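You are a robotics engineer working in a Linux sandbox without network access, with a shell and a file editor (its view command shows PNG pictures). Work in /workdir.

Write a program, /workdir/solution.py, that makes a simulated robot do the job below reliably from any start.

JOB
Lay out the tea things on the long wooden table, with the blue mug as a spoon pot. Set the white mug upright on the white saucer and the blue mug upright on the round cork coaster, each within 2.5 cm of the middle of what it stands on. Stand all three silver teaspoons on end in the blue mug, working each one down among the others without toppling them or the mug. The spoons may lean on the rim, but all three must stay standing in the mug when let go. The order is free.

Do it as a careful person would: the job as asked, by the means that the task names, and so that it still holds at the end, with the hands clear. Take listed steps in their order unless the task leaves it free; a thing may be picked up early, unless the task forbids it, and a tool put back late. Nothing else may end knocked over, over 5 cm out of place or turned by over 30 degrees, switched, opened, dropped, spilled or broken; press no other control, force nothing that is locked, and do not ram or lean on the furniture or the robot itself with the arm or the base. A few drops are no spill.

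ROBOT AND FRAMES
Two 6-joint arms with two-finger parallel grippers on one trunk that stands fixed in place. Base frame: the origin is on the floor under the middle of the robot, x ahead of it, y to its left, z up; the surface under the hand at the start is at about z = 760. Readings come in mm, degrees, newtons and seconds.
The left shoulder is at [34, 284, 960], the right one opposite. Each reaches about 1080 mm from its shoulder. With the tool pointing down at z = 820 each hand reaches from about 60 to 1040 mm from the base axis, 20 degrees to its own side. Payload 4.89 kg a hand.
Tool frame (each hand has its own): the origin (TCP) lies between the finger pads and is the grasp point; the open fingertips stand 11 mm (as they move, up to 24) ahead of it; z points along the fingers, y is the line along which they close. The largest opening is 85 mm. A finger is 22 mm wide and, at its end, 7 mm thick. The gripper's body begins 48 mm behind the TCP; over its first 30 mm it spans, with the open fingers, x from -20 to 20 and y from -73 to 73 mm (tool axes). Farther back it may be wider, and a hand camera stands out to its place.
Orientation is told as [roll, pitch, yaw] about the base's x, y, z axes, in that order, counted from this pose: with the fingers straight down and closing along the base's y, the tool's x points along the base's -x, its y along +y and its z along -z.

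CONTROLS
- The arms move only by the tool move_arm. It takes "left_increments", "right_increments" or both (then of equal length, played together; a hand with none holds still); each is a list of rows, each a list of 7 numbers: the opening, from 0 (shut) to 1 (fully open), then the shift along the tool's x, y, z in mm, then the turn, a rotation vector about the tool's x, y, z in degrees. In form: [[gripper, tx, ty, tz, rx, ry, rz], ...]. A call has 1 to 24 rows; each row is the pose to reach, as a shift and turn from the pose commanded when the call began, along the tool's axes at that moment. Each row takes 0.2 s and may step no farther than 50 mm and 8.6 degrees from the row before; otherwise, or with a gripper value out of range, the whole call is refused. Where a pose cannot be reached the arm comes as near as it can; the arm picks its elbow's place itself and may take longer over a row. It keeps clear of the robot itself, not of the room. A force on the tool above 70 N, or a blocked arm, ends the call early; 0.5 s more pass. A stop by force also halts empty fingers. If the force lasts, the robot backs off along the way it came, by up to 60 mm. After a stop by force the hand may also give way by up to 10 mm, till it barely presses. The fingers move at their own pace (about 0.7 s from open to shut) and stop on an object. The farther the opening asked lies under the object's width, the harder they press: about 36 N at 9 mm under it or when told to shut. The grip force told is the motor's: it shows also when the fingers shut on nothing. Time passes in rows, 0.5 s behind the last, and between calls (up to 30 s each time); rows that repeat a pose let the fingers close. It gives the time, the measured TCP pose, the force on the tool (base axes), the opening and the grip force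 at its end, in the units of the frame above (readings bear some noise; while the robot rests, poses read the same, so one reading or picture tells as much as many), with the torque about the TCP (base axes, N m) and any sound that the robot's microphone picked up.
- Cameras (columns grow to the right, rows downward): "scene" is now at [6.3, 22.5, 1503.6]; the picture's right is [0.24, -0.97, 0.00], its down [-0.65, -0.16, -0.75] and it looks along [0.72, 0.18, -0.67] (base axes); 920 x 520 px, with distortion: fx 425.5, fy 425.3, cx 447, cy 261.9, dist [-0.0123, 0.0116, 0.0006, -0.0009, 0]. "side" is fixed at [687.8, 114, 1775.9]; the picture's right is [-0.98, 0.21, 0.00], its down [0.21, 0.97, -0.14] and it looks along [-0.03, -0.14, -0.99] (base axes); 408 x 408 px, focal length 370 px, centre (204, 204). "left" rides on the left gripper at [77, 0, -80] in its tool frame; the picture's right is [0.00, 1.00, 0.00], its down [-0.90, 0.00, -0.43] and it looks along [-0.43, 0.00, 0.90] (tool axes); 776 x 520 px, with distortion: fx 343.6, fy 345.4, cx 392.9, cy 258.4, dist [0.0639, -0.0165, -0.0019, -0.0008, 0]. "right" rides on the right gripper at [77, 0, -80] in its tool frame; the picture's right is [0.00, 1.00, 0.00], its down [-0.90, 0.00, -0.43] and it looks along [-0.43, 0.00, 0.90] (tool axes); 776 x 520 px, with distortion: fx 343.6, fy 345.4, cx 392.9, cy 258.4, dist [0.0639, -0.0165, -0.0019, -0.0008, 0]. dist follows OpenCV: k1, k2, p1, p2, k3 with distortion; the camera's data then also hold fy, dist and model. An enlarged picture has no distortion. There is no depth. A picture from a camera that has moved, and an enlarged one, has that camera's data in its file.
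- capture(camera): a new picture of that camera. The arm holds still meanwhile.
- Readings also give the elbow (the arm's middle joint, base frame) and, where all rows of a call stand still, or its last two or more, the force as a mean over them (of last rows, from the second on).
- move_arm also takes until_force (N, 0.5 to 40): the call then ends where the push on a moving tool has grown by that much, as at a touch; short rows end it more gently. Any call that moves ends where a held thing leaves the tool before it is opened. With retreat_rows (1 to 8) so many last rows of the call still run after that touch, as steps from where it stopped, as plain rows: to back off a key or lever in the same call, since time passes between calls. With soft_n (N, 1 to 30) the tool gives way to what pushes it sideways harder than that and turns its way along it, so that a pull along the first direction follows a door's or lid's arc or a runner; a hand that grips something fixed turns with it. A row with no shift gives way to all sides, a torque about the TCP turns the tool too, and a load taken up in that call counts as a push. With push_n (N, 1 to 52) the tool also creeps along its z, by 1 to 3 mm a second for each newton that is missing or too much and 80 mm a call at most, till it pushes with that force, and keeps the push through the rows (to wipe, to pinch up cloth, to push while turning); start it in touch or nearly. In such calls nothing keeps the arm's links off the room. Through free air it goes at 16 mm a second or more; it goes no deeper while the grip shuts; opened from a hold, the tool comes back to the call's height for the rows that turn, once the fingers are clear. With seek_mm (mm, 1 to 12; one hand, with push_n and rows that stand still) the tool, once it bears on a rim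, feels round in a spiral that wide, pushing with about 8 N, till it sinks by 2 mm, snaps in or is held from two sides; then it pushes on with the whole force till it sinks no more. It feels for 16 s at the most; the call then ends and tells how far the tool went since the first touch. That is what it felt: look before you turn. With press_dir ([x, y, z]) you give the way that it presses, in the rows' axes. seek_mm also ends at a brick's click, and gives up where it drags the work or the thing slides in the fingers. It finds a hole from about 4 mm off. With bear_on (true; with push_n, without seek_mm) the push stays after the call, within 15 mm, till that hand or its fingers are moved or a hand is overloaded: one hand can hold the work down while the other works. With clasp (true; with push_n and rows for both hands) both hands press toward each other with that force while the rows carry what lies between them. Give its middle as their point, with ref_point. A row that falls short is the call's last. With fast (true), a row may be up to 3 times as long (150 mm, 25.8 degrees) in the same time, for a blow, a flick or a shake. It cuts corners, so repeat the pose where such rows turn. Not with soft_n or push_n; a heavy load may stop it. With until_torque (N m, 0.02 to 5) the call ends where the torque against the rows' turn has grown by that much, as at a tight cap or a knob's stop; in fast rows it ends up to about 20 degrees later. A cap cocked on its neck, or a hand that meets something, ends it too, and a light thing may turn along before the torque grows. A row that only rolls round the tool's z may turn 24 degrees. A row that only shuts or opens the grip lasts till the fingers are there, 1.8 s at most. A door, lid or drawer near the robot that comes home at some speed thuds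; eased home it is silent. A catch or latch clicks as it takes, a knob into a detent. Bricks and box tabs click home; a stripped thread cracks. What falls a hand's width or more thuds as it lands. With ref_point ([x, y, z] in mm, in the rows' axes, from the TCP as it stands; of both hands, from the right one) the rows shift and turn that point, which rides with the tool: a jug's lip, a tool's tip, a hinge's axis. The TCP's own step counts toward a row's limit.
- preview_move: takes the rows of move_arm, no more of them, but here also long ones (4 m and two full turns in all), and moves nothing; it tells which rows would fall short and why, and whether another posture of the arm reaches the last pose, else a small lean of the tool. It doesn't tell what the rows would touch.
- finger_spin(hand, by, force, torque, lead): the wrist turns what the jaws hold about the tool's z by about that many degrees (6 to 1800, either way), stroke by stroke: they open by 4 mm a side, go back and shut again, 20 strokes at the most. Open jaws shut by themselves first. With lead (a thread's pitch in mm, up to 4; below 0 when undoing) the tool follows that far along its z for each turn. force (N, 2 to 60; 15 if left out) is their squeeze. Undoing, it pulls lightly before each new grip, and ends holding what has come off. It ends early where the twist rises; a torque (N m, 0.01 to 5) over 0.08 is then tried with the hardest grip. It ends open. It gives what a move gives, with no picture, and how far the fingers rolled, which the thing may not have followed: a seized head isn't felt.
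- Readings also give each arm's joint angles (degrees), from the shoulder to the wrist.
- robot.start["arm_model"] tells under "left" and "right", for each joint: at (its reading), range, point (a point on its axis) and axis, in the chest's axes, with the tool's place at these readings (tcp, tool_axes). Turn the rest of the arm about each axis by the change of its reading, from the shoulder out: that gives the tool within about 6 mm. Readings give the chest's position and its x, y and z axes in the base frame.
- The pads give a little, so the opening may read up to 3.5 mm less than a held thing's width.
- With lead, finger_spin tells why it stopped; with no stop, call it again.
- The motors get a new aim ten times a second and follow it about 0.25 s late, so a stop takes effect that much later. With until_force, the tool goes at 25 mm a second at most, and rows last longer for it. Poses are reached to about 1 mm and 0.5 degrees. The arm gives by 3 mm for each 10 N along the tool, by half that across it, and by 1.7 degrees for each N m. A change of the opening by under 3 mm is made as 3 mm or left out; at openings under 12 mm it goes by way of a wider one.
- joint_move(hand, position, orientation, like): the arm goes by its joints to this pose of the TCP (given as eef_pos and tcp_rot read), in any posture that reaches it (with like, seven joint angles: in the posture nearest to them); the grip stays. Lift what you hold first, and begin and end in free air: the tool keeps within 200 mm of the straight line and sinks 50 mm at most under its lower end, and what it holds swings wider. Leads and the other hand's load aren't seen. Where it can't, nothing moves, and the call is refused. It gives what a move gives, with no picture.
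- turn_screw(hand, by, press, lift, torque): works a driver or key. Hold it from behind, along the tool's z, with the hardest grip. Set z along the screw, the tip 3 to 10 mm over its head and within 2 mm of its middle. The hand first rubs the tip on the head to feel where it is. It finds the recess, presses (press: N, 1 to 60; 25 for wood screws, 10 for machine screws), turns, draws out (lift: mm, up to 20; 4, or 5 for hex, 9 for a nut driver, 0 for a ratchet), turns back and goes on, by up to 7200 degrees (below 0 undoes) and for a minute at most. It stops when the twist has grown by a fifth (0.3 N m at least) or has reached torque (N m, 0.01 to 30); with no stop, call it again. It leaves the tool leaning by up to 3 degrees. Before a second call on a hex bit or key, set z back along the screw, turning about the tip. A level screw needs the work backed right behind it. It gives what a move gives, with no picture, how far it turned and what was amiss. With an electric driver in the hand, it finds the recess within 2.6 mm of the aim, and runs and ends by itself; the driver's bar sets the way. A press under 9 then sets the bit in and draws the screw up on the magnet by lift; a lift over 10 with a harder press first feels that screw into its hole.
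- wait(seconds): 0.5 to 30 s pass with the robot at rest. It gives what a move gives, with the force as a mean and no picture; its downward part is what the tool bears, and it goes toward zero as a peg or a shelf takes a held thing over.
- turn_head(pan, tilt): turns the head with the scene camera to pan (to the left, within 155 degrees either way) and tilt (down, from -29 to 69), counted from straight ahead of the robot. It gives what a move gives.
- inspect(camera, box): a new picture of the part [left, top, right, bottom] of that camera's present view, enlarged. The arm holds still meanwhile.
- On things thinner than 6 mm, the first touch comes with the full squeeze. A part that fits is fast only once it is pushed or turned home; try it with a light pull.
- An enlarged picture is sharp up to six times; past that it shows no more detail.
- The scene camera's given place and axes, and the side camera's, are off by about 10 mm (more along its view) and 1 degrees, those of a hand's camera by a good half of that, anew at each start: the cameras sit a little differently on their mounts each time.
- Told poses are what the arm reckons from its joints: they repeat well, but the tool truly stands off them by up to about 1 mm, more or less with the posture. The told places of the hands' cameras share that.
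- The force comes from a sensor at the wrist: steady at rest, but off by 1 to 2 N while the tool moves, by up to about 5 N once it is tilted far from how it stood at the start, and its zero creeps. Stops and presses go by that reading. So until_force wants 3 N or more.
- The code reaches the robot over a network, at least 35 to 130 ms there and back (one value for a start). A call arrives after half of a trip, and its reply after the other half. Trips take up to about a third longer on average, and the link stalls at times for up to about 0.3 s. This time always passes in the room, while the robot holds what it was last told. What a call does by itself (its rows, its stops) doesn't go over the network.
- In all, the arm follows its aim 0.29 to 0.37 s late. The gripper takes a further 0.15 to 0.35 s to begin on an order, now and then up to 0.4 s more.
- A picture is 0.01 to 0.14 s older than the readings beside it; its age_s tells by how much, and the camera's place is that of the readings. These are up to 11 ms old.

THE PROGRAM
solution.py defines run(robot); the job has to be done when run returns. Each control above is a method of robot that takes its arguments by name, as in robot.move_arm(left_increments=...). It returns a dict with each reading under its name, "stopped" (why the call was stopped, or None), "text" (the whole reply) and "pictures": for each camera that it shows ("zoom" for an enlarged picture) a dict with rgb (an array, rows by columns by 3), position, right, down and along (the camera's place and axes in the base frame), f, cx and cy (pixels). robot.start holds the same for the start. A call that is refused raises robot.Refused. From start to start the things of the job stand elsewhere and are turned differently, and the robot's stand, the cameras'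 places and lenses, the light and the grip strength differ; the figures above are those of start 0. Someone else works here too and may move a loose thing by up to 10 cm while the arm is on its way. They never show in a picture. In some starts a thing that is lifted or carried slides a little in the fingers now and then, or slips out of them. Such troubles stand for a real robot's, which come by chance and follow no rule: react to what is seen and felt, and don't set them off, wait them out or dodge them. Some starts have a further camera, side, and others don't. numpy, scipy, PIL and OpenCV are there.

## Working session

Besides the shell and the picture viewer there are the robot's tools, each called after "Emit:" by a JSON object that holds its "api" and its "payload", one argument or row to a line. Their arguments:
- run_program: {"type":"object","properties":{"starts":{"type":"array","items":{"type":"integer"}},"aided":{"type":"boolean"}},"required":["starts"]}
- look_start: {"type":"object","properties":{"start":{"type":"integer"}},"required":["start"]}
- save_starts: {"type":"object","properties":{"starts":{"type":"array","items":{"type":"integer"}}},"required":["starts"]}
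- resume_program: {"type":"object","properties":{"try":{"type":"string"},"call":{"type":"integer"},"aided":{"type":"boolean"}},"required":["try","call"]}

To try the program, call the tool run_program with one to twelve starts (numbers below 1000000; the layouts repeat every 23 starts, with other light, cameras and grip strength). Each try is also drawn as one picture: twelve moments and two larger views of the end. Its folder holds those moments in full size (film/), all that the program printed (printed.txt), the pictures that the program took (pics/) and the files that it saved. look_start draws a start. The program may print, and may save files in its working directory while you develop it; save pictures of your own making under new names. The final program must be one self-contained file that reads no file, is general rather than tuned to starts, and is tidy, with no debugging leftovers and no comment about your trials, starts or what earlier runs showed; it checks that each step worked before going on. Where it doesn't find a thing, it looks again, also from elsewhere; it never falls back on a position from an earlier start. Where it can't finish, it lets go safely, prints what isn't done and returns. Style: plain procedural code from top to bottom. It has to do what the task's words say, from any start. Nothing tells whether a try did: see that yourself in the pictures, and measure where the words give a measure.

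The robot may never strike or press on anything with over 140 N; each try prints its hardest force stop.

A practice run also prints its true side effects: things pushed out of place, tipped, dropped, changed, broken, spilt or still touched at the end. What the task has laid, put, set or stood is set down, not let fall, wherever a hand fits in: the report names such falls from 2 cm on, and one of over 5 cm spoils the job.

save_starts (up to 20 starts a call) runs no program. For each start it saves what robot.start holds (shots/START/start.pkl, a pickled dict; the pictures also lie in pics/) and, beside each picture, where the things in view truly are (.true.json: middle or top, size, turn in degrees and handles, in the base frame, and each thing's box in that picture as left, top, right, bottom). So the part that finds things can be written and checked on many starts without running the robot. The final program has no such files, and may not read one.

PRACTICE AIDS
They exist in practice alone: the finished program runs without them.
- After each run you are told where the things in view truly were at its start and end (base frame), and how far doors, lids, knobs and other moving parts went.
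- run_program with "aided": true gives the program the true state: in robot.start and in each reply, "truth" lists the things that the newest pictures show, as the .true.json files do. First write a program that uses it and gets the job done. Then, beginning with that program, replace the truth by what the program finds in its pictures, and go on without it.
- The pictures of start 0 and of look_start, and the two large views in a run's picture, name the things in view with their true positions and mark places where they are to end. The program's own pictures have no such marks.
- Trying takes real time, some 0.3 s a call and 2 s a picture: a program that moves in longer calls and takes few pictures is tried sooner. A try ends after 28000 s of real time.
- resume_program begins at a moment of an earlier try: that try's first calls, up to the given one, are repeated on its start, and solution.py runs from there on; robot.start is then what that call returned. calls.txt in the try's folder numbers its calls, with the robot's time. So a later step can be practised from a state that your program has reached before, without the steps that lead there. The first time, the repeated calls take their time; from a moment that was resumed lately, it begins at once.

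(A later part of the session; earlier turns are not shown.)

```bash
cd /workdir && cat src/a_kin.py src/b_vis.py
```

```text
"""Lay out the tea things: each mug on its stand, three teaspoons on end in the blue mug.

Lengths are in mm and angles in degrees, in the robot's base frame.
"""
import cv2
import numpy as np
from scipy import ndimage
from scipy.optimize import least_squares
from scipy.spatial.distance import cdist
from scipy.spatial.transform import Rotation, Slerp

TABLE = 760.0
UP = np.array([0.0, 0.0, 1.0])
TOOL_DOWN = np.diag([-1.0, 1.0, -1.0])
HANDS = ("left", "right")
OTHER = {"left": "right", "right": "left"}
MIRROR = {"left": np.array([1.0, -1.0, 1.0]), "right": np.ones(3)}

# The right arm; the left one is its mirror image.
ARM_BASE = np.array([60.0, -420.0, 960.0])
UPPER_ARM, FOREARM, WRIST_SIDE, WRIST_LINK, TOOL_LENGTH = 425.0, 392.0, 134.0, 100.0, 242.0
JOINT_LOW = np.array([-75.0, -60.0, 14.0, -55.0, 25.0, -171.0])
JOINT_HIGH = np.array([100.0, 105.0, 156.0, 255.0, 155.0, 171.0])
PLINTH_FRONT, PLINTH_TOP, MAST, MAST_RADIUS = 175.0, 795.0, np.array([-60.0, 0.0, 0.0]), 60.0
FULL_OPEN = 85.0
CAMERA_PLACE = np.array([77.0, 0.0, -80.0])

MUG_RADIUS, MUG_HEIGHT, MUG_FLOOR, MUG_WALL = 39.0, 95.0, 7.0, 3.5
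STAND_TOP = TABLE + 6.0
STAND_OF = {"blue mug": "coaster", "white mug": "saucer"}
SPOON_HALF = 70.0

state = {}                                  # the robot's newest readings
opening = {hand: FULL_OPEN for hand in HANDS}
mount_error = {camera: np.zeros(6) for camera in ("scene",) + HANDS}
room = {}                                   # maps of the table and of the clutter on it
things = {}                                 # the middle of the foot of each mug and stand
handles = {}                                # the bearing of each mug's handle
lying, standing = [], []                    # origin and axes of the spoons on the table and in the mug
released, misses = [], []                   # where spoons were let go in the mug, and where picks came to nothing
random = np.random.default_rng(0)


# ---------------------------------------------------------------- geometry

def turn(axis, degrees):
    """Rotation matrices about a base axis, for one angle or an array of them."""
    degrees = np.asarray(degrees, float)
    vectors = degrees.reshape(-1, 1) * np.eye(3)["xyz".index(axis)]
    return Rotation.from_rotvec(vectors, degrees=True).as_matrix().reshape(degrees.shape + (3, 3))


def tool_axes(yaw, tilt=0.0, roll=0.0):
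    """Fingers down, leaning by tilt toward the heading yaw; the camera is on the side behind."""
    return turn("z", yaw) @ turn("y", np.negative(tilt)) @ turn("x", roll) @ TOOL_DOWN


def heading(degrees):
    a = np.radians(degrees)
    return np.stack([np.cos(a), np.sin(a), np.zeros_like(a)], -1)


def bearing(vector):
    return np.degrees(np.arctan2(vector[..., 1], vector[..., 0]))


def wrap(degrees):
    return (np.asarray(degrees) + 180.0) % 360.0 - 180.0


def flat_distance(a, b):
    return np.linalg.norm((np.asarray(a) - b)[..., :2], axis=-1)


def unit(vectors):
    return vectors / np.linalg.norm(vectors, axis=-1, keepdims=True)


def at_height(point, z):
    return np.array([point[0], point[1], z], float)


def apply(matrices, vectors):
    return (matrices @ np.asarray(vectors, float)[..., None])[..., 0]


def inverse_kinematics(hand, p, axes):
    """Elbow-up joint angles for tool poses. Out of reach, the elbow angle is zero."""
    m = MIRROR[hand]
    tx, tz = axes[..., 0] * m, axes[..., 2] * m
    wrist = p * m - TOOL_LENGTH * tz - ARM_BASE
    radius = np.hypot(wrist[..., 0], wrist[..., 1])
    pan = np.arctan2(wrist[..., 1], wrist[..., 0]) - np.arcsin(np.minimum(WRIST_SIDE / radius, 1))
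    u = heading(np.degrees(pan))
    swivel = np.arccos(np.clip((tz * np.cross(UP, u)).sum(-1), -1, 1))
    pitch = np.arctan2(-(tz * u).sum(-1), -tz[..., 2])
    w = np.cos(pitch)[..., None] * u - np.sin(pitch)[..., None] * UP
    end = wrist - WRIST_LINK * w
    out, high = (end * u).sum(-1), end[..., 2]
    cosine = (out ** 2 + high ** 2 - UPPER_ARM ** 2 - FOREARM ** 2) / (2 * UPPER_ARM * FOREARM)
    elbow = np.arccos(np.clip(cosine, -1, 1))
    lift = np.arctan2(out, high) - np.arctan2(FOREARM * np.sin(elbow), UPPER_ARM + FOREARM * np.cos(elbow))
    roll = np.arctan2(-(tx * np.cross(tz, w)).sum(-1), -(tx * w).sum(-1))
    return np.degrees(np.stack([pan, lift, elbow, lift + elbow - pitch, swivel, roll], -1))


def forward_kinematics(hand, q):
    """Tool position, tool axes and the middles of the spheres that cover the arm's links."""
    pan, lift, elbow, bend, swivel, roll = np.moveaxis(np.radians(q)[..., None], -2, 0)
    u = heading(np.degrees(pan[..., 0]))
    v = np.cross(UP, u)
    pitch = lift + elbow - bend
    w = np.cos(pitch) * u - np.sin(pitch) * UP
    tz = np.cos(swivel) * v - np.sin(swivel) * (np.cos(pitch) * UP + np.sin(pitch) * u)
    tx = -np.cos(roll) * w - np.sin(roll) * np.cross(tz, w)
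    upper = UPPER_ARM * (np.sin(lift) * u + np.cos(lift) * UP)
    fore = FOREARM * (np.sin(lift + elbow) * u + np.cos(lift + elbow) * UP)
    end = ARM_BASE + upper + fore
    wrist = end + WRIST_SIDE * v + WRIST_LINK * w
    links = [ARM_BASE + t * upper + 138 * v for t in np.linspace(0, 1, 8)]
    links += [ARM_BASE + upper + side * v for side in (-5, 70, 155)]
    links += [end - t * fore + 7 * v for t in np.linspace(0.12, 0.88, 7)]
    links += [end + side * v for side in (-10, 35, 85, WRIST_SIDE)]
    links += [wrist - back * w for back in (125, 50)] + [wrist + ahead * tz for ahead in (-25, 20, 60)]
    m = MIRROR[hand]
    tx, tz = tx * m, tz * m
    axes = np.stack([tx, np.cross(tz, tx), tz], -1)
    return wrist * m + TOOL_LENGTH * tz, axes, np.stack(links, -2) * m


LINK_RADII = np.array([62.0] * 8 + [68.0] * 3 + [50.0] * 7 + [48.0] * 9)
PAD_SPHERES, FINGER_SPHERES = 16, 41


def gripper_spheres(width):
    """Rows of x, y, z and radius in the tool frame: pads, fingers, body, then the camera."""
    y = width / 2
    reach = np.sqrt(57.2 ** 2 - (y - 5.5) ** 2) - 43.7
    pad = [(x, y + 3.5, z + reach, 5) for x in (-7, 7) for z in (7, 0, -7, -14)]
    link = [(x, y + 4 + t * (9 - y), (1 - t) * (reach - 31) - 76 * t, 7.5) for x in (-13, 13) for t in (0, 0.17, 0.34)]
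    finger = [(0, y + 10, reach - 21, 16), (0, y + 17, reach - 33, 17), (0, y / 2 + 36, reach / 2 - 47, 17),
              (0, 50 + y / 6, -62, 18), (0, y / 2 + 14, -48, 21), (0, 22, -75, 26)]
    both = [(x, side * y, z, r) for part in (pad, link, finger) for x, y, z, r in part for side in (-1, 1)]
    body = [(0, 0, -72, 30), (0, 0, -108, 41), (0, 0, -145, 42), (-48, 0, -83, 23), (-48, 0, -105, 23),
            (55, 0, -105, 15), (83, 0, -91, 24)]
    return np.array(both + body, float)


def placed(spheres, origin, axes):
    """Spheres given in a thing's own frame, in the base frame; origin and axes may be arrays of poses."""
    middles = origin[..., None, :] + spheres[:, :3] @ np.swapaxes(axes, -1, -2)
    return np.concatenate([middles, np.broadcast_to(spheres[:, 3:], middles.shape[:-1] + (1,))], -1)


def arm_spheres(hand, q, width):
    """The spheres of the gripper, followed by those of the arm's links."""
    p, axes, links = forward_kinematics(hand, q)
    links = np.concatenate([links, np.broadcast_to(LINK_RADII[:, None], links.shape[:-1] + (1,))], -1)
    return np.concatenate([placed(gripper_spheres(width), p, axes), links], -2)


def within_limits(q):
    return ((q > JOINT_LOW) & (q < JOINT_HIGH)).all(-1)


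def tool_pose(hand):
    axes = Rotation.from_euler("xyz", state[hand + "_tcp_rot"], degrees=True).as_matrix() @ TOOL_DOWN
    return np.array(state[hand + "_eef_pos"], float), axes


def joints(hand):
    return np.delete(np.array(state[hand + "_joint angles"], float), 2)


def grip_width(hand):
    return state[hand + "_gripper_width"]


def note(reply):
    state.update(reply)
    return reply


# ---------------------------------------------------------------- pictures

def camera_frame(view, error=None):
    """Position and axes (right, down, along) of a view's camera, corrected for its mount."""
    error = mount_error[view["camera"]] if error is None else error
    told = np.column_stack([view["right"], view["down"], view["along"]])
    return view["position"] + told @ error[:3], told @ Rotation.from_rotvec(error[3:], degrees=True).as_matrix()


def project(view, points):
    """Pixel columns and rows of points; those behind or far beside the camera fall outside."""
    eye, axes = camera_frame(view)
    local = (np.float32(points) - np.float32(eye)) @ np.float32(axes)
    depth = np.maximum(local[..., 2], 1.0)
    x, y = local[..., 0] / depth, local[..., 1] / depth
    k1, k2, p1, p2, k3 = np.float32(view.get("dist", np.zeros(5)))
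    r2 = np.minimum(x * x + y * y, 2.2)
    gain = 1 + r2 * (k1 + r2 * (k2 + r2 * k3)) + np.clip(2 * p1 * y + 2 * p2 * x, -0.05, 0.05)
    column = float(view["cx"]) + float(view["f"]) * (x * gain + p2 * r2)
    row = float(view["cy"]) + float(view.get("fy", view["f"])) * (y * gain + p1 * r2)
    return [np.where(local[..., 2] > 1, np.clip(part, -4e3, 4e3), -4e3).astype(np.float32) for part in (column, row)]


def sample(view, points, *layers):
    """The named layers of a view at the places where the points show. Layers of bytes are told from 0 to 1."""
    columns, rows = project(view, points)
    shape = columns.shape
    grid = columns.reshape(-1, shape[-1]), rows.reshape(-1, shape[-1])
    values = [cv2.remap(view[layer], *grid, cv2.INTER_LINEAR).reshape(shape) for layer in layers]
    return [part / np.float32(255) if part.dtype == np.uint8 else part for part in values]


def blank_out(view, points):
    """Mark the outline of these points as telling nothing about what lies behind."""
    outline = np.column_stack(project(view, points))
    outline = outline[outline[:, 0] > -4e3]
    if len(outline) > 2:
        cv2.fillConvexPoly(view["seen"], cv2.convexHull(outline.round().astype(np.int32)), 0)


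def ramp(values, zero, one):
    return np.clip((values - zero) / (one - zero), 0, 1).astype(np.float32)


def plane_grid(centre, half, step, z):
    """Points of a level rectangle, indexed by x and then y."""
    x, y = (c + step * np.arange(-(h // step), h // step + 1) for c, h in zip(centre[:2], np.broadcast_to(half, 2)))
    return np.stack(np.broadcast_arrays(x[:, None], y[None, :], z), -1, dtype=np.float32)


BALL = np.array([(x, y, z) for x in (-1, 0, 1) for y in (-1, 0, 1) for z in (-1, 0, 1) if (x, y, z) != (0, 0, 0)], float)
BALL /= np.linalg.norm(BALL, axis=1, keepdims=True)
AREA_MIDDLE, AREA_HALF = np.array([660.0, 0.0, TABLE]), np.array([480.0, 720.0])
WOOD_TINT = np.array([0.48, 0.35])          # log(red / green), log(green / blue), counted from grey
colour_reference = {}


def log_chroma(rgb):
    level = np.log(rgb.astype(np.float32) + 6)
    return np.stack([level[..., 0] - level[..., 1], level[..., 1] - level[..., 2]], -1)


def learn_colours(camera, pictures):
    """How the table's wood and grey things look to this camera."""
    table, anywhere = [], []
    for picture in pictures:
        rgb = cv2.blur(picture["rgb"], (3, 3))
        columns, rows = project(picture, plane_grid(AREA_MIDDLE, (220, 350), 8, TABLE))
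        inside = (columns > 0) & (columns < rgb.shape[1]) & (rows > 0) & (rows < 0.63 * rgb.shape[0])
        table.append(rgb[rows[inside].astype(int), columns[inside].astype(int)])
        anywhere.append(rgb[::4, ::4].reshape(-1, 3))
    table, anywhere = log_chroma(np.concatenate(table)), np.concatenate(anywhere)
    anywhere = log_chroma(anywhere[(anywhere.max(1) > 70) & (anywhere.max(1) < 245)])
    wood = np.median(table[table.sum(1) > np.percentile(table.sum(1), 25)], 0)
    grey = wood - WOOD_TINT
    for radius in (0.3, 0.2, 0.15):
        near = anywhere[np.linalg.norm(anywhere - grey, axis=1) < radius]
        grey = np.median(near, 0) if len(near) > 50 else grey
    colour_reference[camera] = grey, wood - grey


def make_view(picture):
    """A picture with its colour layers and a mask of what the robot itself doesn't hide."""
    grey, wood = colour_reference[picture["camera"]]
    rgb = cv2.GaussianBlur(picture["rgb"].astype(np.float32), (0, 0), 0.6)
    chroma = log_chroma(rgb) - grey
    brown = (chroma @ wood / (wood @ wood)).astype(np.float32)
    yellow = (chroma @ np.array([-wood[1], wood[0]]) / (wood @ wood)).astype(np.float32)
    wooden, strongest = ramp(brown, 0.45, 0.65) * ramp(np.abs(yellow), 0.3, 0.2), rgb.max(-1)
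    dark = ramp(strongest / np.percentile(strongest[wooden >= wooden.max()], 60), 0.55, 0.4)
    shares = dict(bare=cv2.erode(wooden * (1 - dark), np.ones((2, 2))), dark=dark, metal=ramp(brown, 0.9, 0.15),
                  cork=ramp(brown, 0.25, 0.4) * ramp(yellow, 0.08, 0.2), blue=ramp(brown, -0.25, -0.5),
                  white=ramp(np.hypot(brown, yellow), 0.5, 0.3) * ramp(rgb[..., 1], 20, 45),
                  yellow=ramp(yellow, 0.6, 1.0) * ramp(brown, 0.4, 0.7))
    view = {name: np.uint8(255 * share + 0.5) for name, share in shares.items()}
    view.update(picture, light=np.sqrt(rgb[..., 1] * 255))
    mask_robot(view)
    return view


def mask_robot(view):
    view["seen"] = np.full(view["rgb"].shape[:2], 255, np.uint8)
    for sphere in view["robot"]:
        blank_out(view, sphere[:3] + (1.08 * sphere[3] + 3.5) * BALL)


def sharpness(view, points):
    """Pixels per square mm of table at these points."""
    eye = np.float32(camera_frame(view)[0])
    return float(view["f"] ** 2 * max(eye[2] - TABLE, 1)) / np.linalg.norm(points - eye, axis=-1) ** 3


# ---------------------------------------------------------------- round things

# Height of the outline over the foot, its edges (radius, brighter outward or inward), colour inside.
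ROUND = {"mug": (MUG_HEIGHT, ((39.5, -1), (35.5, 0.6)), "white"),
         "glass": (92.0, ((40.5, 0.7), (37.0, -0.7)), "seen"),
         "saucer": (19.0, ((75.0, -1),), "white"),
         "coaster": (5.0, ((49.8, -1),), "cork")}


def correlate(image, kernel):
    return cv2.filter2D(image, -1, kernel.astype(np.float32), borderType=cv2.BORDER_CONSTANT)


def scattered(rows, scores, keep, spread):
    """New rows of numbers to try, scattered round the best ones."""
    noise = random.normal(0, spread, (1500, len(spread))) * np.linspace(0, 1.3, 1500)[:, None]
    return rows[scores.argsort()[-keep:]][np.arange(1500) % keep] + noise


def outline_match(view, kind, centre, half, step, foot):
    """For each place of a grid, how well the round thing's outline fits, and how much of it shows."""
    height, edges, colour = ROUND[kind]
    outer = edges[0][0]
    margin = int(outer / step) + 4
    grid = plane_grid(centre, np.add(half, margin * step), step, foot + height)
    light, seen, inside = sample(view, grid, "light", "seen", colour)
    light = cv2.GaussianBlur(light, (0, 0), max(0.6, 0.8 / step))
    seen = cv2.erode(seen, np.ones((5, 5)))
    gx, gy = np.gradient(light, step)
    norm = seen / np.sqrt(gx ** 2 + gy ** 2 + 16)
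    offsets = plane_grid((0, 0), margin * step, step, 0)
    r = np.maximum(np.linalg.norm(offsets, axis=-1), 1e-6)
    rings = [np.exp(-0.5 * ((r - radius) / (0.6 * step + 0.4)) ** 2) for radius, _ in edges]
< truncated lines 329-444 >
...ne] * HANDLE_LOOP[:, :1] + HANDLE_LOOP[:, 1:] * UP
    share = colour_share(views, points, name.split()[0])
    return float(angles[ndimage.gaussian_filter1d(share, 1.5, mode="wrap").argmax()])


# ---------------------------------------------------------------- spoons

def resting(place, yaw, face_down):
    """Origin and axes of a spoon on the table. Its x points to the bowl, its z out of the bowl's hollow."""
    if face_down:
        return at_height(place, TABLE + 15.1), turn("z", yaw) @ turn("y", 4.2) @ turn("x", 180)
    return at_height(place, TABLE), turn("z", yaw)


def handle_point(x):
    """The middle of a spoon's handle, in the spoon's own frame."""
    return np.stack(np.broadcast_arrays(x, 0.0, np.interp(x, [-45, 15], [1.3, 12.6])), -1)


def spoon_shape(grow):
    """A spoon's outline in its own frame, widened by grow."""
    along = np.arange(-64.0, 18.0, 4.0)
    width = np.interp(along, [-45, 15], [4.2, 1.9]) + grow
    height = np.interp(along, [-45, 15], [2.0, 13.0])
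    handle = [np.column_stack([along, side * np.maximum(width, 0), height]) for side in (-1, 1)]
    end = heading(np.linspace(120, 240, 7)) * (4.2 + grow) + [-65.8, 0, 2]
    bowl = heading(np.linspace(-150, 150, 30)) * [22.5 + grow, 14 + grow, 0] + [47.5, 0, 10.5]
    return np.concatenate(handle + [end, end, bowl])


def metal_map(views, centre, half):
    """The views blended on the table's plane: where it isn't wood, and where any view reaches."""
    grid = plane_grid(centre, half, 1.5, TABLE + 7)
    total, weight = 0.0, 0.0
    for view in views:
        metal, seen = sample(view, grid, "metal", "seen")
        seen = seen * np.minimum(sharpness(view, grid), 0.6)
        total, weight = total + metal * seen, weight + seen
    return grid, np.where(weight > 0.01, total / np.maximum(weight, 0.01), 0.3).astype(np.float32)


def spoon_candidates(views, centre, half, count):
    """The best places and headings for a lying spoon, with their scores."""
    grid, metal = metal_map(views, centre, np.add(half, 90))
    # Beyond the table's edge, a handle may hang unseen against the floor.
    on_wood = on_table(grid)
    images = [np.where(on_wood, metal, 0.6)] + [np.where(on_wood, metal, 0.1)] * 5
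    offsets = plane_grid((0, 0), 84, 1.5, 0)
    best, best_yaw = np.full_like(metal, -1), np.zeros_like(metal)
    for yaw in np.arange(-180.0, 180.0, 4.0):
        x, y = offsets @ heading(yaw), offsets @ heading(yaw + 90)
        oval = np.hypot((x - 47.5) / 22.5, y / 14)
        shaft = (x > -66) & (x < 15)
        parts = (shaft & (np.abs(y) < 2.2), shaft & (np.abs(y - 10) < 2.5), shaft & (np.abs(y + 10) < 2.5),
                 oval < 0.85, (oval > 1.25) & (oval < 1.55) & (x > 25), np.hypot(x + 78, y) < 4)
        handle, one_side, other_side, bowl, around, behind = map(correlate, images, (part / part.sum() for part in parts))
        slim, full = handle - np.maximum(one_side, other_side), bowl - around
        score = 0.5 * np.minimum(slim, full) + 0.2 * (slim + full) + 0.1 * (handle - behind)
        best_yaw[score > best] = yaw
        best = np.maximum(best, score)
    best[(np.abs(grid[..., :2] - centre[:2]) > half).any(-1)] = -1
    found = []
    for _ in range(count):
        peak = np.unravel_index(best.argmax(), best.shape)
        place, yaw = at_height(grid[peak], TABLE), float(best_yaw[peak])
        found.append((place, yaw, float(best[peak])))
        near = flat_distance(grid, grid[peak]) < 120
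        x, y = (grid[near] - place) @ heading(yaw), (grid[near] - place) @ heading(yaw + 90)
        same_bowl = flat_distance(grid[near] + 47.5 * heading(best_yaw[near]), place + 47.5 * heading(yaw)) < 20
        best[near] = np.where((np.abs(x) < 80) & (np.abs(y) < 14) | (np.hypot(x, y) < 25) | same_bowl, -1, best[near])
    return found


def fit_spoon(views, place, yaw, face_down):
    """The exact pose of a lying spoon near a guess, and the contrast along its outline."""
    origin, frame = resting(np.zeros(3), 0, face_down)
    inner, outer = (origin - TABLE * UP + spoon_shape(grow) @ frame.T for grow in (-1.8, 2.2))
    steps = np.array([(a, b, c) for a in range(-3, 4) for b in range(-3, 4) for c in range(-3, 4)], float)
    place = at_height(place, TABLE)
    for size in (2.0, 0.8, 0.3):
        places = place + size * (steps[:, :1] * heading(yaw) + steps[:, 1:2] * heading(yaw + 90))
        yaws = yaw + size * steps[:, 2]
        back = np.swapaxes(turn("z", yaws), 1, 2)
        within, around = places[:, None] + inner @ back, places[:, None] + outer @ back
        total, weight = 0.0, 0.0
        for view in views:
            (metal_in, seen_in), (metal_out, seen_out) = (sample(view, line, "metal", "seen") for line in (within, around))
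            seen = seen_in * seen_out * on_table(around) * min(sharpness(view, place), 2.0)
            total, weight = total + ((metal_in - metal_out) * seen).sum(1), weight + seen.sum(1)
        contrast = total / max(weight.max(), 1.0)
        place, yaw = places[contrast.argmax()], yaws[contrast.argmax()]
    return resting(place, yaw, face_down), float(contrast.max())


# A spoon's sections along its x: the height of their widest line, their half width, and their depth under that line.
HANDLE_SECTIONS = np.array([(x, handle_point(x)[2], np.interp(x, [-45, 15], [4.2, 1.9]), 1.3) for x in range(-67, 14, 5)])
BOWL_SECTIONS = np.array([(47 - 22 * x, 9 + 1.4 * x, 13.8 * y, 7.5 * y) for x, y, _ in heading(np.linspace(25, 170, 11))])
SPOON_SECTIONS = np.concatenate([HANDLE_SECTIONS, BOWL_SECTIONS])
SPOON_TIP, SPOON_REST = np.array([70.0, 0.0, 8.0]), np.array([-22.0, 0.0, 5.5])


def leaning_spoon(tip, rest, hollow):
    """Origin and axes of spoons by their tips, a point on their handles, and the way their hollows face."""
    along = unit(tip - rest)
    across = unit(np.cross(hollow, along))
    chord = SPOON_TIP - SPOON_REST
    axes = np.stack([along, across, np.cross(along, across)], -1) @ turn("y", np.degrees(np.arctan2(chord[2], chord[0])))
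    return tip - axes @ SPOON_TIP, axes


def edge_view(view):
    """A view, lined up on the blue mug's rim, with its edges as complex numbers of twice their direction."""
    mug = things["blue mug"]
    place, score, shown = fit_round([view], "mug", mug, 5)
    scale = float(view["f"] / np.linalg.norm(view["position"] - mug - MUG_HEIGHT * UP))
    level = cv2.GaussianBlur(np.sqrt(view["rgb"] * np.float32(255)), (0, 0), max(0.7, 0.3 * scale))
    down, right = (slope * scale for slope in np.gradient(level, axis=(0, 1)))
    edges = np.complex64(((right + 1j * down) ** 2).sum(-1))
    return dict(view, position=view["position"] + (mug - place) * (score > 0.5 and shown > 0.5), scale=scale,
                edges=edges / (np.abs(edges) + 15 ** 2), seen=view["seen"].copy())


def outline_scores(view, origins, frames, sections, demand):
    """By how much the edges along the outlines of spoons in these poses exceed the demand."""
    eye, rim = camera_frame(view)[0], things["blue mug"] + MUG_HEIGHT * UP
    x, z, width, depth = sections.T
    line = origins[:, None] + np.column_stack([x, 0 * x, z]) @ np.swapaxes(frames, 1, 2)
    through = line + (eye - line) * ((rim[2] - line[..., 2]) / (eye[2] - line[..., 2]))[..., None]
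    shown = (line[..., 2] > rim[2]) | (flat_distance(through, rim) < MUG_RADIUS - 5)
    across = np.cross(unit(origins - eye), frames[..., 0])
    total = 0.0
    for side in (unit(across), -unit(across)):
        y, z = ((side * frames[..., axis]).sum(-1, keepdims=True) for axis in (1, 2))
        outline = line + np.hypot(y * width, z * np.where(z < 0, depth, 1.3))[..., None] * side[:, None]
        columns, rows = project(view, outline)
        way = np.gradient(columns + 1j * rows, axis=1) ** 2
        real, imaginary, seen = sample(view, outline, "real", "imaginary", "seen")
        fit = -(real * way.real + imaginary * way.imag) / (np.abs(way) + 1e-6)
        total = total + ((np.minimum(fit, 0.7) - demand) * seen * shown).mean(1) / 2
    return total * np.linalg.norm(across, axis=-1)


def best_outline(views, poses_of, rows, spread, sections):
    """The spoon that best fits the edges, found from rough to fine, and its score.

    poses_of turns rows of numbers into spoons; spread tells how far each number varies for a mm of blur.
    """
    for blur, keep, demand in ((2.5, 150, 0.15), (1.6, 60, 0.2), (1.0, 25, 0.25), (0.6, 10, 0.3), (0.6, 4, 0.3)):
        for view in views:
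            for layer, part in (("real", view["edges"].real), ("imaginary", view["edges"].imag)):
                view[layer] = cv2.GaussianBlur(np.float32(part * (view["seen"] > 0)), (0, 0), blur * view["scale"])
        origins, frames = poses_of(rows)
        scores = sum(outline_scores(view, origins, frames, sections, demand) for view in views)
        rows = scattered(rows, scores, keep, blur * np.array(spread))
    return (origins[scores.argmax()], frames[scores.argmax()]), float(scores.max())


def standing_poses(rows):
    """Spoons in the blue mug, for rows of: the tip's place on its floor, the handle's at its rim, the hollow's heading."""
    tip, rest = (np.column_stack([part / np.maximum(flat_distance(part, 0)[:, None] / limit, 1), np.full(len(rows), z)])
                 for part, limit, z in ((rows[:, :2], 31, MUG_FLOOR), (rows[:, 2:4], 35, MUG_HEIGHT)))
    return leaning_spoon(things["blue mug"] + tip, things["blue mug"] + rest, heading(rows[:, 4]))


def find_standing(views, most):
    """The spoons that stand in the blue mug. Each one found is masked, so that it isn't counted twice.

    More spoons than were let go there have to show plainly.
    """
    views, found = [edge_view(view) for view in views], []
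    while len(found) < most:
        rows = random.uniform(-1, 1, (12000, 5)) * [30, 30, 40, 40, 180]
        spoon, score = best_outline(views, standing_poses, rows, [4, 4, 1, 1, 20], HANDLE_SECTIONS)
        debug("stands", spoon[0] + spoon[1] @ SPOON_TIP - things["blue mug"], spoon[0] + spoon[1] @ SPOON_REST - things["blue mug"], score)
        if score < (0.1 if len(found) < len(released) else 0.3) + 0.01 * len(views):
            break
        found.append(spoon)
        shells = np.array([[x, 0, z] + BALL * [4.5, width + 1.7, 3] for x, z, width, _ in HANDLE_SECTIONS])
        for view in views:
            for piece in np.concatenate([shells[:-1], shells[1:]], 1):
                blank_out(view, spoon[0] + piece @ spoon[1].T)
    return found


def fit_held(views, expected, tool, roll):
    """The pose and score of a held spoon that has rolled by this much, and may have slid and swung between the pads."""
    origin, frame = expected
    pivot = origin + frame @ handle_point((tool[0] - origin) @ frame[:, 0])
    rolled = Rotation.from_rotvec(roll * frame @ unit(handle_point(15) - handle_point(-45)), degrees=True)

    def poses_of(rows):
        turned = (Rotation.from_rotvec(rows[:, 3:] * tool[1][:, 1], degrees=True) * rolled).as_matrix()
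        return pivot + turned @ (origin - pivot) + rows[:, :3].clip(-12, 12) * [1, 0.15, 0.5] @ tool[1].T, turned @ frame

    rows = random.normal(0, [4, 4, 4, 10], (3000, 4))
    return best_outline([edge_view(view) for view in views], poses_of, rows, [1.5, 2, 1.5, 1], SPOON_SECTIONS)


# ---------------------------------------------------------------- what stands in the way

CELL = 8.0
CELLS = plane_grid(AREA_MIDDLE, AREA_HALF, CELL, TABLE)


def map_table(views):
    """Map the table's outline. Tells an upper bound on the height of what stands on it.

    A point in the air is free once bare wood has been seen through it.
    """
    for view in views:
        view["bare"] &= view["seen"]
    votes = sum(sample(view, CELLS, "bare")[0] > 0.6 for view in views)
    parts, _ = ndimage.label(ndimage.binary_opening(votes >= 2, iterations=2))
    largest = parts == np.bincount(parts[parts > 0]).argmax()
    corners = cv2.boxPoints(cv2.minAreaRect(np.argwhere(largest)[:, ::-1].astype(np.float32)))
    table = cv2.fillConvexPoly(np.zeros(votes.shape, np.uint8), corners.round().astype(np.int32), 1) > 0
    room["inside"] = ndimage.distance_transform_edt(table) * CELL
    room["ends"] = CELLS[table][:, 1].min() + 20, CELLS[table][:, 1].max() - 20
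    heights, rising = np.zeros(votes.shape), ndimage.binary_erosion(table, iterations=2)
    for height in np.arange(CELL, 248, CELL):
        rising &= sum(sample(view, CELLS + height * UP, "bare")[0] > 0.6 for view in views) == 0
        heights[rising] = height
    return heights


def find_upright(views, colour, height, radius):
    """The best place for a thing whose section at that height is a disc of one colour, and its score."""
    grid = plane_grid(AREA_MIDDLE, AREA_HALF, 4.0, TABLE + height)
    layers = [sample(view, grid, colour, "seen") for view in views]
    share = sum(value * seen for value, seen in layers) / np.maximum(sum(seen for _, seen in layers), 2.0)
    r = np.linalg.norm(plane_grid((0, 0), radius + 16, 4.0, 0), axis=-1)
    disc, ring = r <= radius, (r > radius + 2) & (r <= radius + 16)
    score = correlate(share, disc / disc.sum() - 0.5 * ring / ring.sum())
    best = np.unravel_index(score.argmax(), score.shape)
    return at_height(grid[best], TABLE), float(score[best])


def map_clutter(views, heights):
    """Map everything on the table but the things of the job."""
    for name, foot in things.items():
        heights[flat_distance(CELLS, foot) < (62 if name != "saucer" else 84)] = 0
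        if name in handles:
            heights[flat_distance(CELLS, foot + 60 * heading(handles[name])) < 28] = 0
    for spheres in (placed(SPOON_SPHERES, *spoon) for spoon in lying):
        heights[(cdist(CELLS.reshape(-1, 3)[:, :2], spheres[:, :2]).min(1) < 16).reshape(heights.shape)] = 0
    heights = ndimage.grey_opening(heights, size=(2, 2))
    # Shiny and clear things let the wood show, so they are put in by their known shapes.
    kettle, bottle = find_upright(views, "dark", 5, 93), find_upright(views, "yellow", 210, 14)
    glass = round_candidates(views, "glass", AREA_MIDDLE, AREA_HALF)[0]
    for (foot, score), outline in ((kettle, ((94, 20), (82, 216), (35, 240))), (bottle, ((36, 165), (20, 218))),
                                   (glass, ((43, 94),))):
        for radius, height in outline if score > 0.27 else ():
            heights = np.maximum(heights, height * (flat_distance(CELLS, foot) <= radius))
    solid = heights[..., None] >= np.maximum(CELL * np.arange(46), 1)
    room["distance"] = ndimage.distance_transform_edt(~solid) * CELL - CELL / 2
    room["bare"] = ndimage.distance_transform_edt(heights == 0) * CELL
    room["heights"] = heights


def map_value(cells, points):
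    index = np.rint((points[..., :2] - CELLS[0, 0, :2]) / CELL).astype(int)
    return cells[np.clip(index[..., 0], 0, cells.shape[0] - 1), np.clip(index[..., 1], 0, cells.shape[1] - 1)]


def on_table(points):
    return map_value(room["inside"], points) > CELL
```

```bash
cd /workdir && sed -n 140,265p src/b_vis.py
```

```text
    seen = cv2.erode(seen, np.ones((5, 5)))
    gx, gy = np.gradient(light, step)
    norm = seen / np.sqrt(gx ** 2 + gy ** 2 + 16)
    offsets = plane_grid((0, 0), margin * step, step, 0)
    r = np.maximum(np.linalg.norm(offsets, axis=-1), 1e-6)
    rings = [np.exp(-0.5 * ((r - radius) / (0.6 * step + 0.4)) ** 2) for radius, _ in edges]
    kernel = sum(weight * ring / ring.sum() for ring, (_, weight) in zip(rings, edges))
    fit = correlate(gx * norm, kernel * offsets[..., 0] / r) + correlate(gy * norm, kernel * offsets[..., 1] / r)
    shown = correlate(seen, rings[0] / rings[0].sum())
    disc = (r < outer - 3) / (r < outer - 3).sum()
    filled = correlate(inside * seen, disc) / np.maximum(correlate(seen, disc), 0.02)
    core = (slice(margin, -margin),) * 2
    return grid[core], (fit * ramp(filled, 0.3, 0.75))[core], shown[core]


def round_candidates(views, kind, centre, half, foot=TABLE, slack=3.0, count=1):
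    """The best places for a round thing with their scores; the views may disagree by slack."""
    total, weight = 0.0, 0.0
    window = np.ones((2 * int(slack / 2) + 1,) * 2)
    for view in views:
        grid, fit, shown = outline_match(view, kind, centre, half, 2.0, foot)
        total, weight = total + cv2.dilate(fit, window), weight + shown
    score = cv2.GaussianBlur(total / np.maximum(weight, max(0.3, 0.25 * len(views))), (0, 0), max(0.5, slack / 4))
    found = []
    for _ in range(count):
        best = np.unravel_index(score.argmax(), score.shape)
        found.append((at_height(grid[best], foot), float(score[best])))
        score[flat_distance(grid, grid[best]) < 60] = -1
    return found


def fit_round(views, kind, guess, half):
    """The exact place near a guess, the score, and how many whole outlines it rests on."""
    total, weight = 0.0, 0.0
    for view in views:
        grid, fit, shown = outline_match(view, kind, guess, half, 0.5, guess[2])
        total, weight = total + fit, weight + shown
    best = np.unravel_index(total.argmax(), total.shape)
    share = np.maximum(total - 0.85 * total[best], 0) * (flat_distance(grid, grid[best]) < 4) + 1e-12
    place = (grid * share[..., None]).sum((0, 1)) / share.sum()
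    return at_height(place, guess[2]), float(total[best] / max(weight[best], 0.2)), float(weight[best])


def calibrate(views, landmarks, rough):
    """Find how each camera sits on its mount, so that all views agree on the round things."""
    cameras = list(mount_error)
    rays = []
    for index, (kind, guess) in enumerate(landmarks):
        for view in views:
            start = guess
            if rough:
                start = round_candidates([view], kind, guess, 90 if view["camera"] == "scene" else 30, slack=0)[0][0]
            place, score, shown = fit_round([view], kind, start, 6)
            if score > 0.5 and shown > 0.8:
                eye, axes = camera_frame(view)
                rays.append((index, view, (place + ROUND[kind][0] * UP - eye) @ axes))
    spread = np.concatenate([[7, 7, 10, 1, 1, 1]] + [[4, 4, 6, 0.4, 0.4, 0.4]] * 2)
    first = np.concatenate([mount_error[camera] for camera in cameras] + [guess[:2] for _, guess in landmarks])

    def misfit(x):
        errors, places = x[:18].reshape(3, 6), x[18:].reshape(-1, 2)
        misses = []
        for index, view, ray in rays:
            eye, axes = camera_frame(view, errors[cameras.index(view["camera"])])
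            ray = axes @ ray
            hit = eye + ray * (TABLE + ROUND[landmarks[index][0]][0] - eye[2]) / ray[2]
            misses += list((hit[:2] - places[index]) * 900 / np.linalg.norm(ray))
        return np.concatenate([misses, x[:18] / spread, (x[18:] - first[18:]) / 50])

    x = least_squares(misfit, first, loss="soft_l1").x
    x = least_squares(misfit, x, loss="cauchy", f_scale=2.0).x
    mount_error.update(zip(cameras, x[:18].reshape(3, 6)))
    for view in views:
        mask_robot(view)
    return [(kind, at_height(place, TABLE)) for (kind, _), place in zip(landmarks, x[18:].reshape(-1, 2))]


def colour_share(views, points, colour):
    """How much of the points (along their last axis) shows in that colour, over all views."""
    total, weight = 0.0, 0.0
    for view in views:
        value, seen = sample(view, points, colour, "seen")
        total, weight = total + (value * seen).sum(-1), weight + seen.sum(-1)
    return total / np.maximum(weight, 1.0)


def blueness(views, foot):
    """How blue a mug's outer wall is, on the sides that face the cameras."""
    shares = []
    for view in views:
        eye = camera_frame(view)[0]
        if flat_distance(eye, foot) > MUG_RADIUS + 0.15 * (eye[2] - foot[2]):
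            wall = MUG_RADIUS * heading(bearing(eye - foot) + np.linspace(-35, 35, 8))
            points = (foot + wall + np.arange(25, 75, 10)[:, None, None] * UP).reshape(1, -1, 3)
            blue, seen = sample(view, points, "blue", "seen")
            if seen.mean() > 0.3:
                shares.append((blue * seen).sum() / seen.sum())
    return float(np.mean(shares)) if shares else 0.5


def fit_pinched(view, foot, tool):
    """The foot and the lean of a mug that may have slid and swung between the pads, and the contrast along its rim."""
    pivot, rim = tool[0] + 12 * tool[1][:, 2], heading(np.arange(0, 360, 6))
    rows = random.uniform([-14, -8, -25], [14, 24, 25], (3000, 3))
    for blur in (2.0, 1.4, 1.0, 0.8):
        leans = Rotation.from_rotvec(rows[:, 2:] * tool[1][:, 1], degrees=True).as_matrix()
        feet = pivot + leans @ (foot - pivot) + rows[:, :2] @ tool[1][:, ::2].T
        scores = -0.003 * np.linalg.norm(feet - foot, axis=1)
        for radius, weight in ROUND["mug"][1]:
            rings = (feet[:, None] + (r * rim + MUG_HEIGHT * UP) @ np.swapaxes(leans, 1, 2) for r in (radius - blur, radius + blur))
            (inner, seen_in), (outer, seen_out) = (sample(view, ring, "light", "seen") for ring in rings)
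            scores = scores + weight * (np.tanh((outer - inner) / 20) * seen_in * seen_out).mean(1)
        rows = scattered(rows, scores, 20, np.full(3, 0.6 * blur))
    return feet[scores.argmax()], leans[scores.argmax()], float(scores.max())


HANDLE_LOOP = np.array([(56, 79), (64, 77), (70, 69), (72, 59), (70, 48), (65, 38), (57, 29)], float)


def handle_bearing(views, name, foot):
    angles = np.arange(-180.0, 180.0, 3.0)
    points = foot + heading(angles)[:, None] * HANDLE_LOOP[:, :1] + HANDLE_LOOP[:, 1:] * UP
    share = colour_share(views, points, name.split()[0])
    return float(angles[ndimage.gaussian_filter1d(share, 1.5, mode="wrap").argmax()])
```

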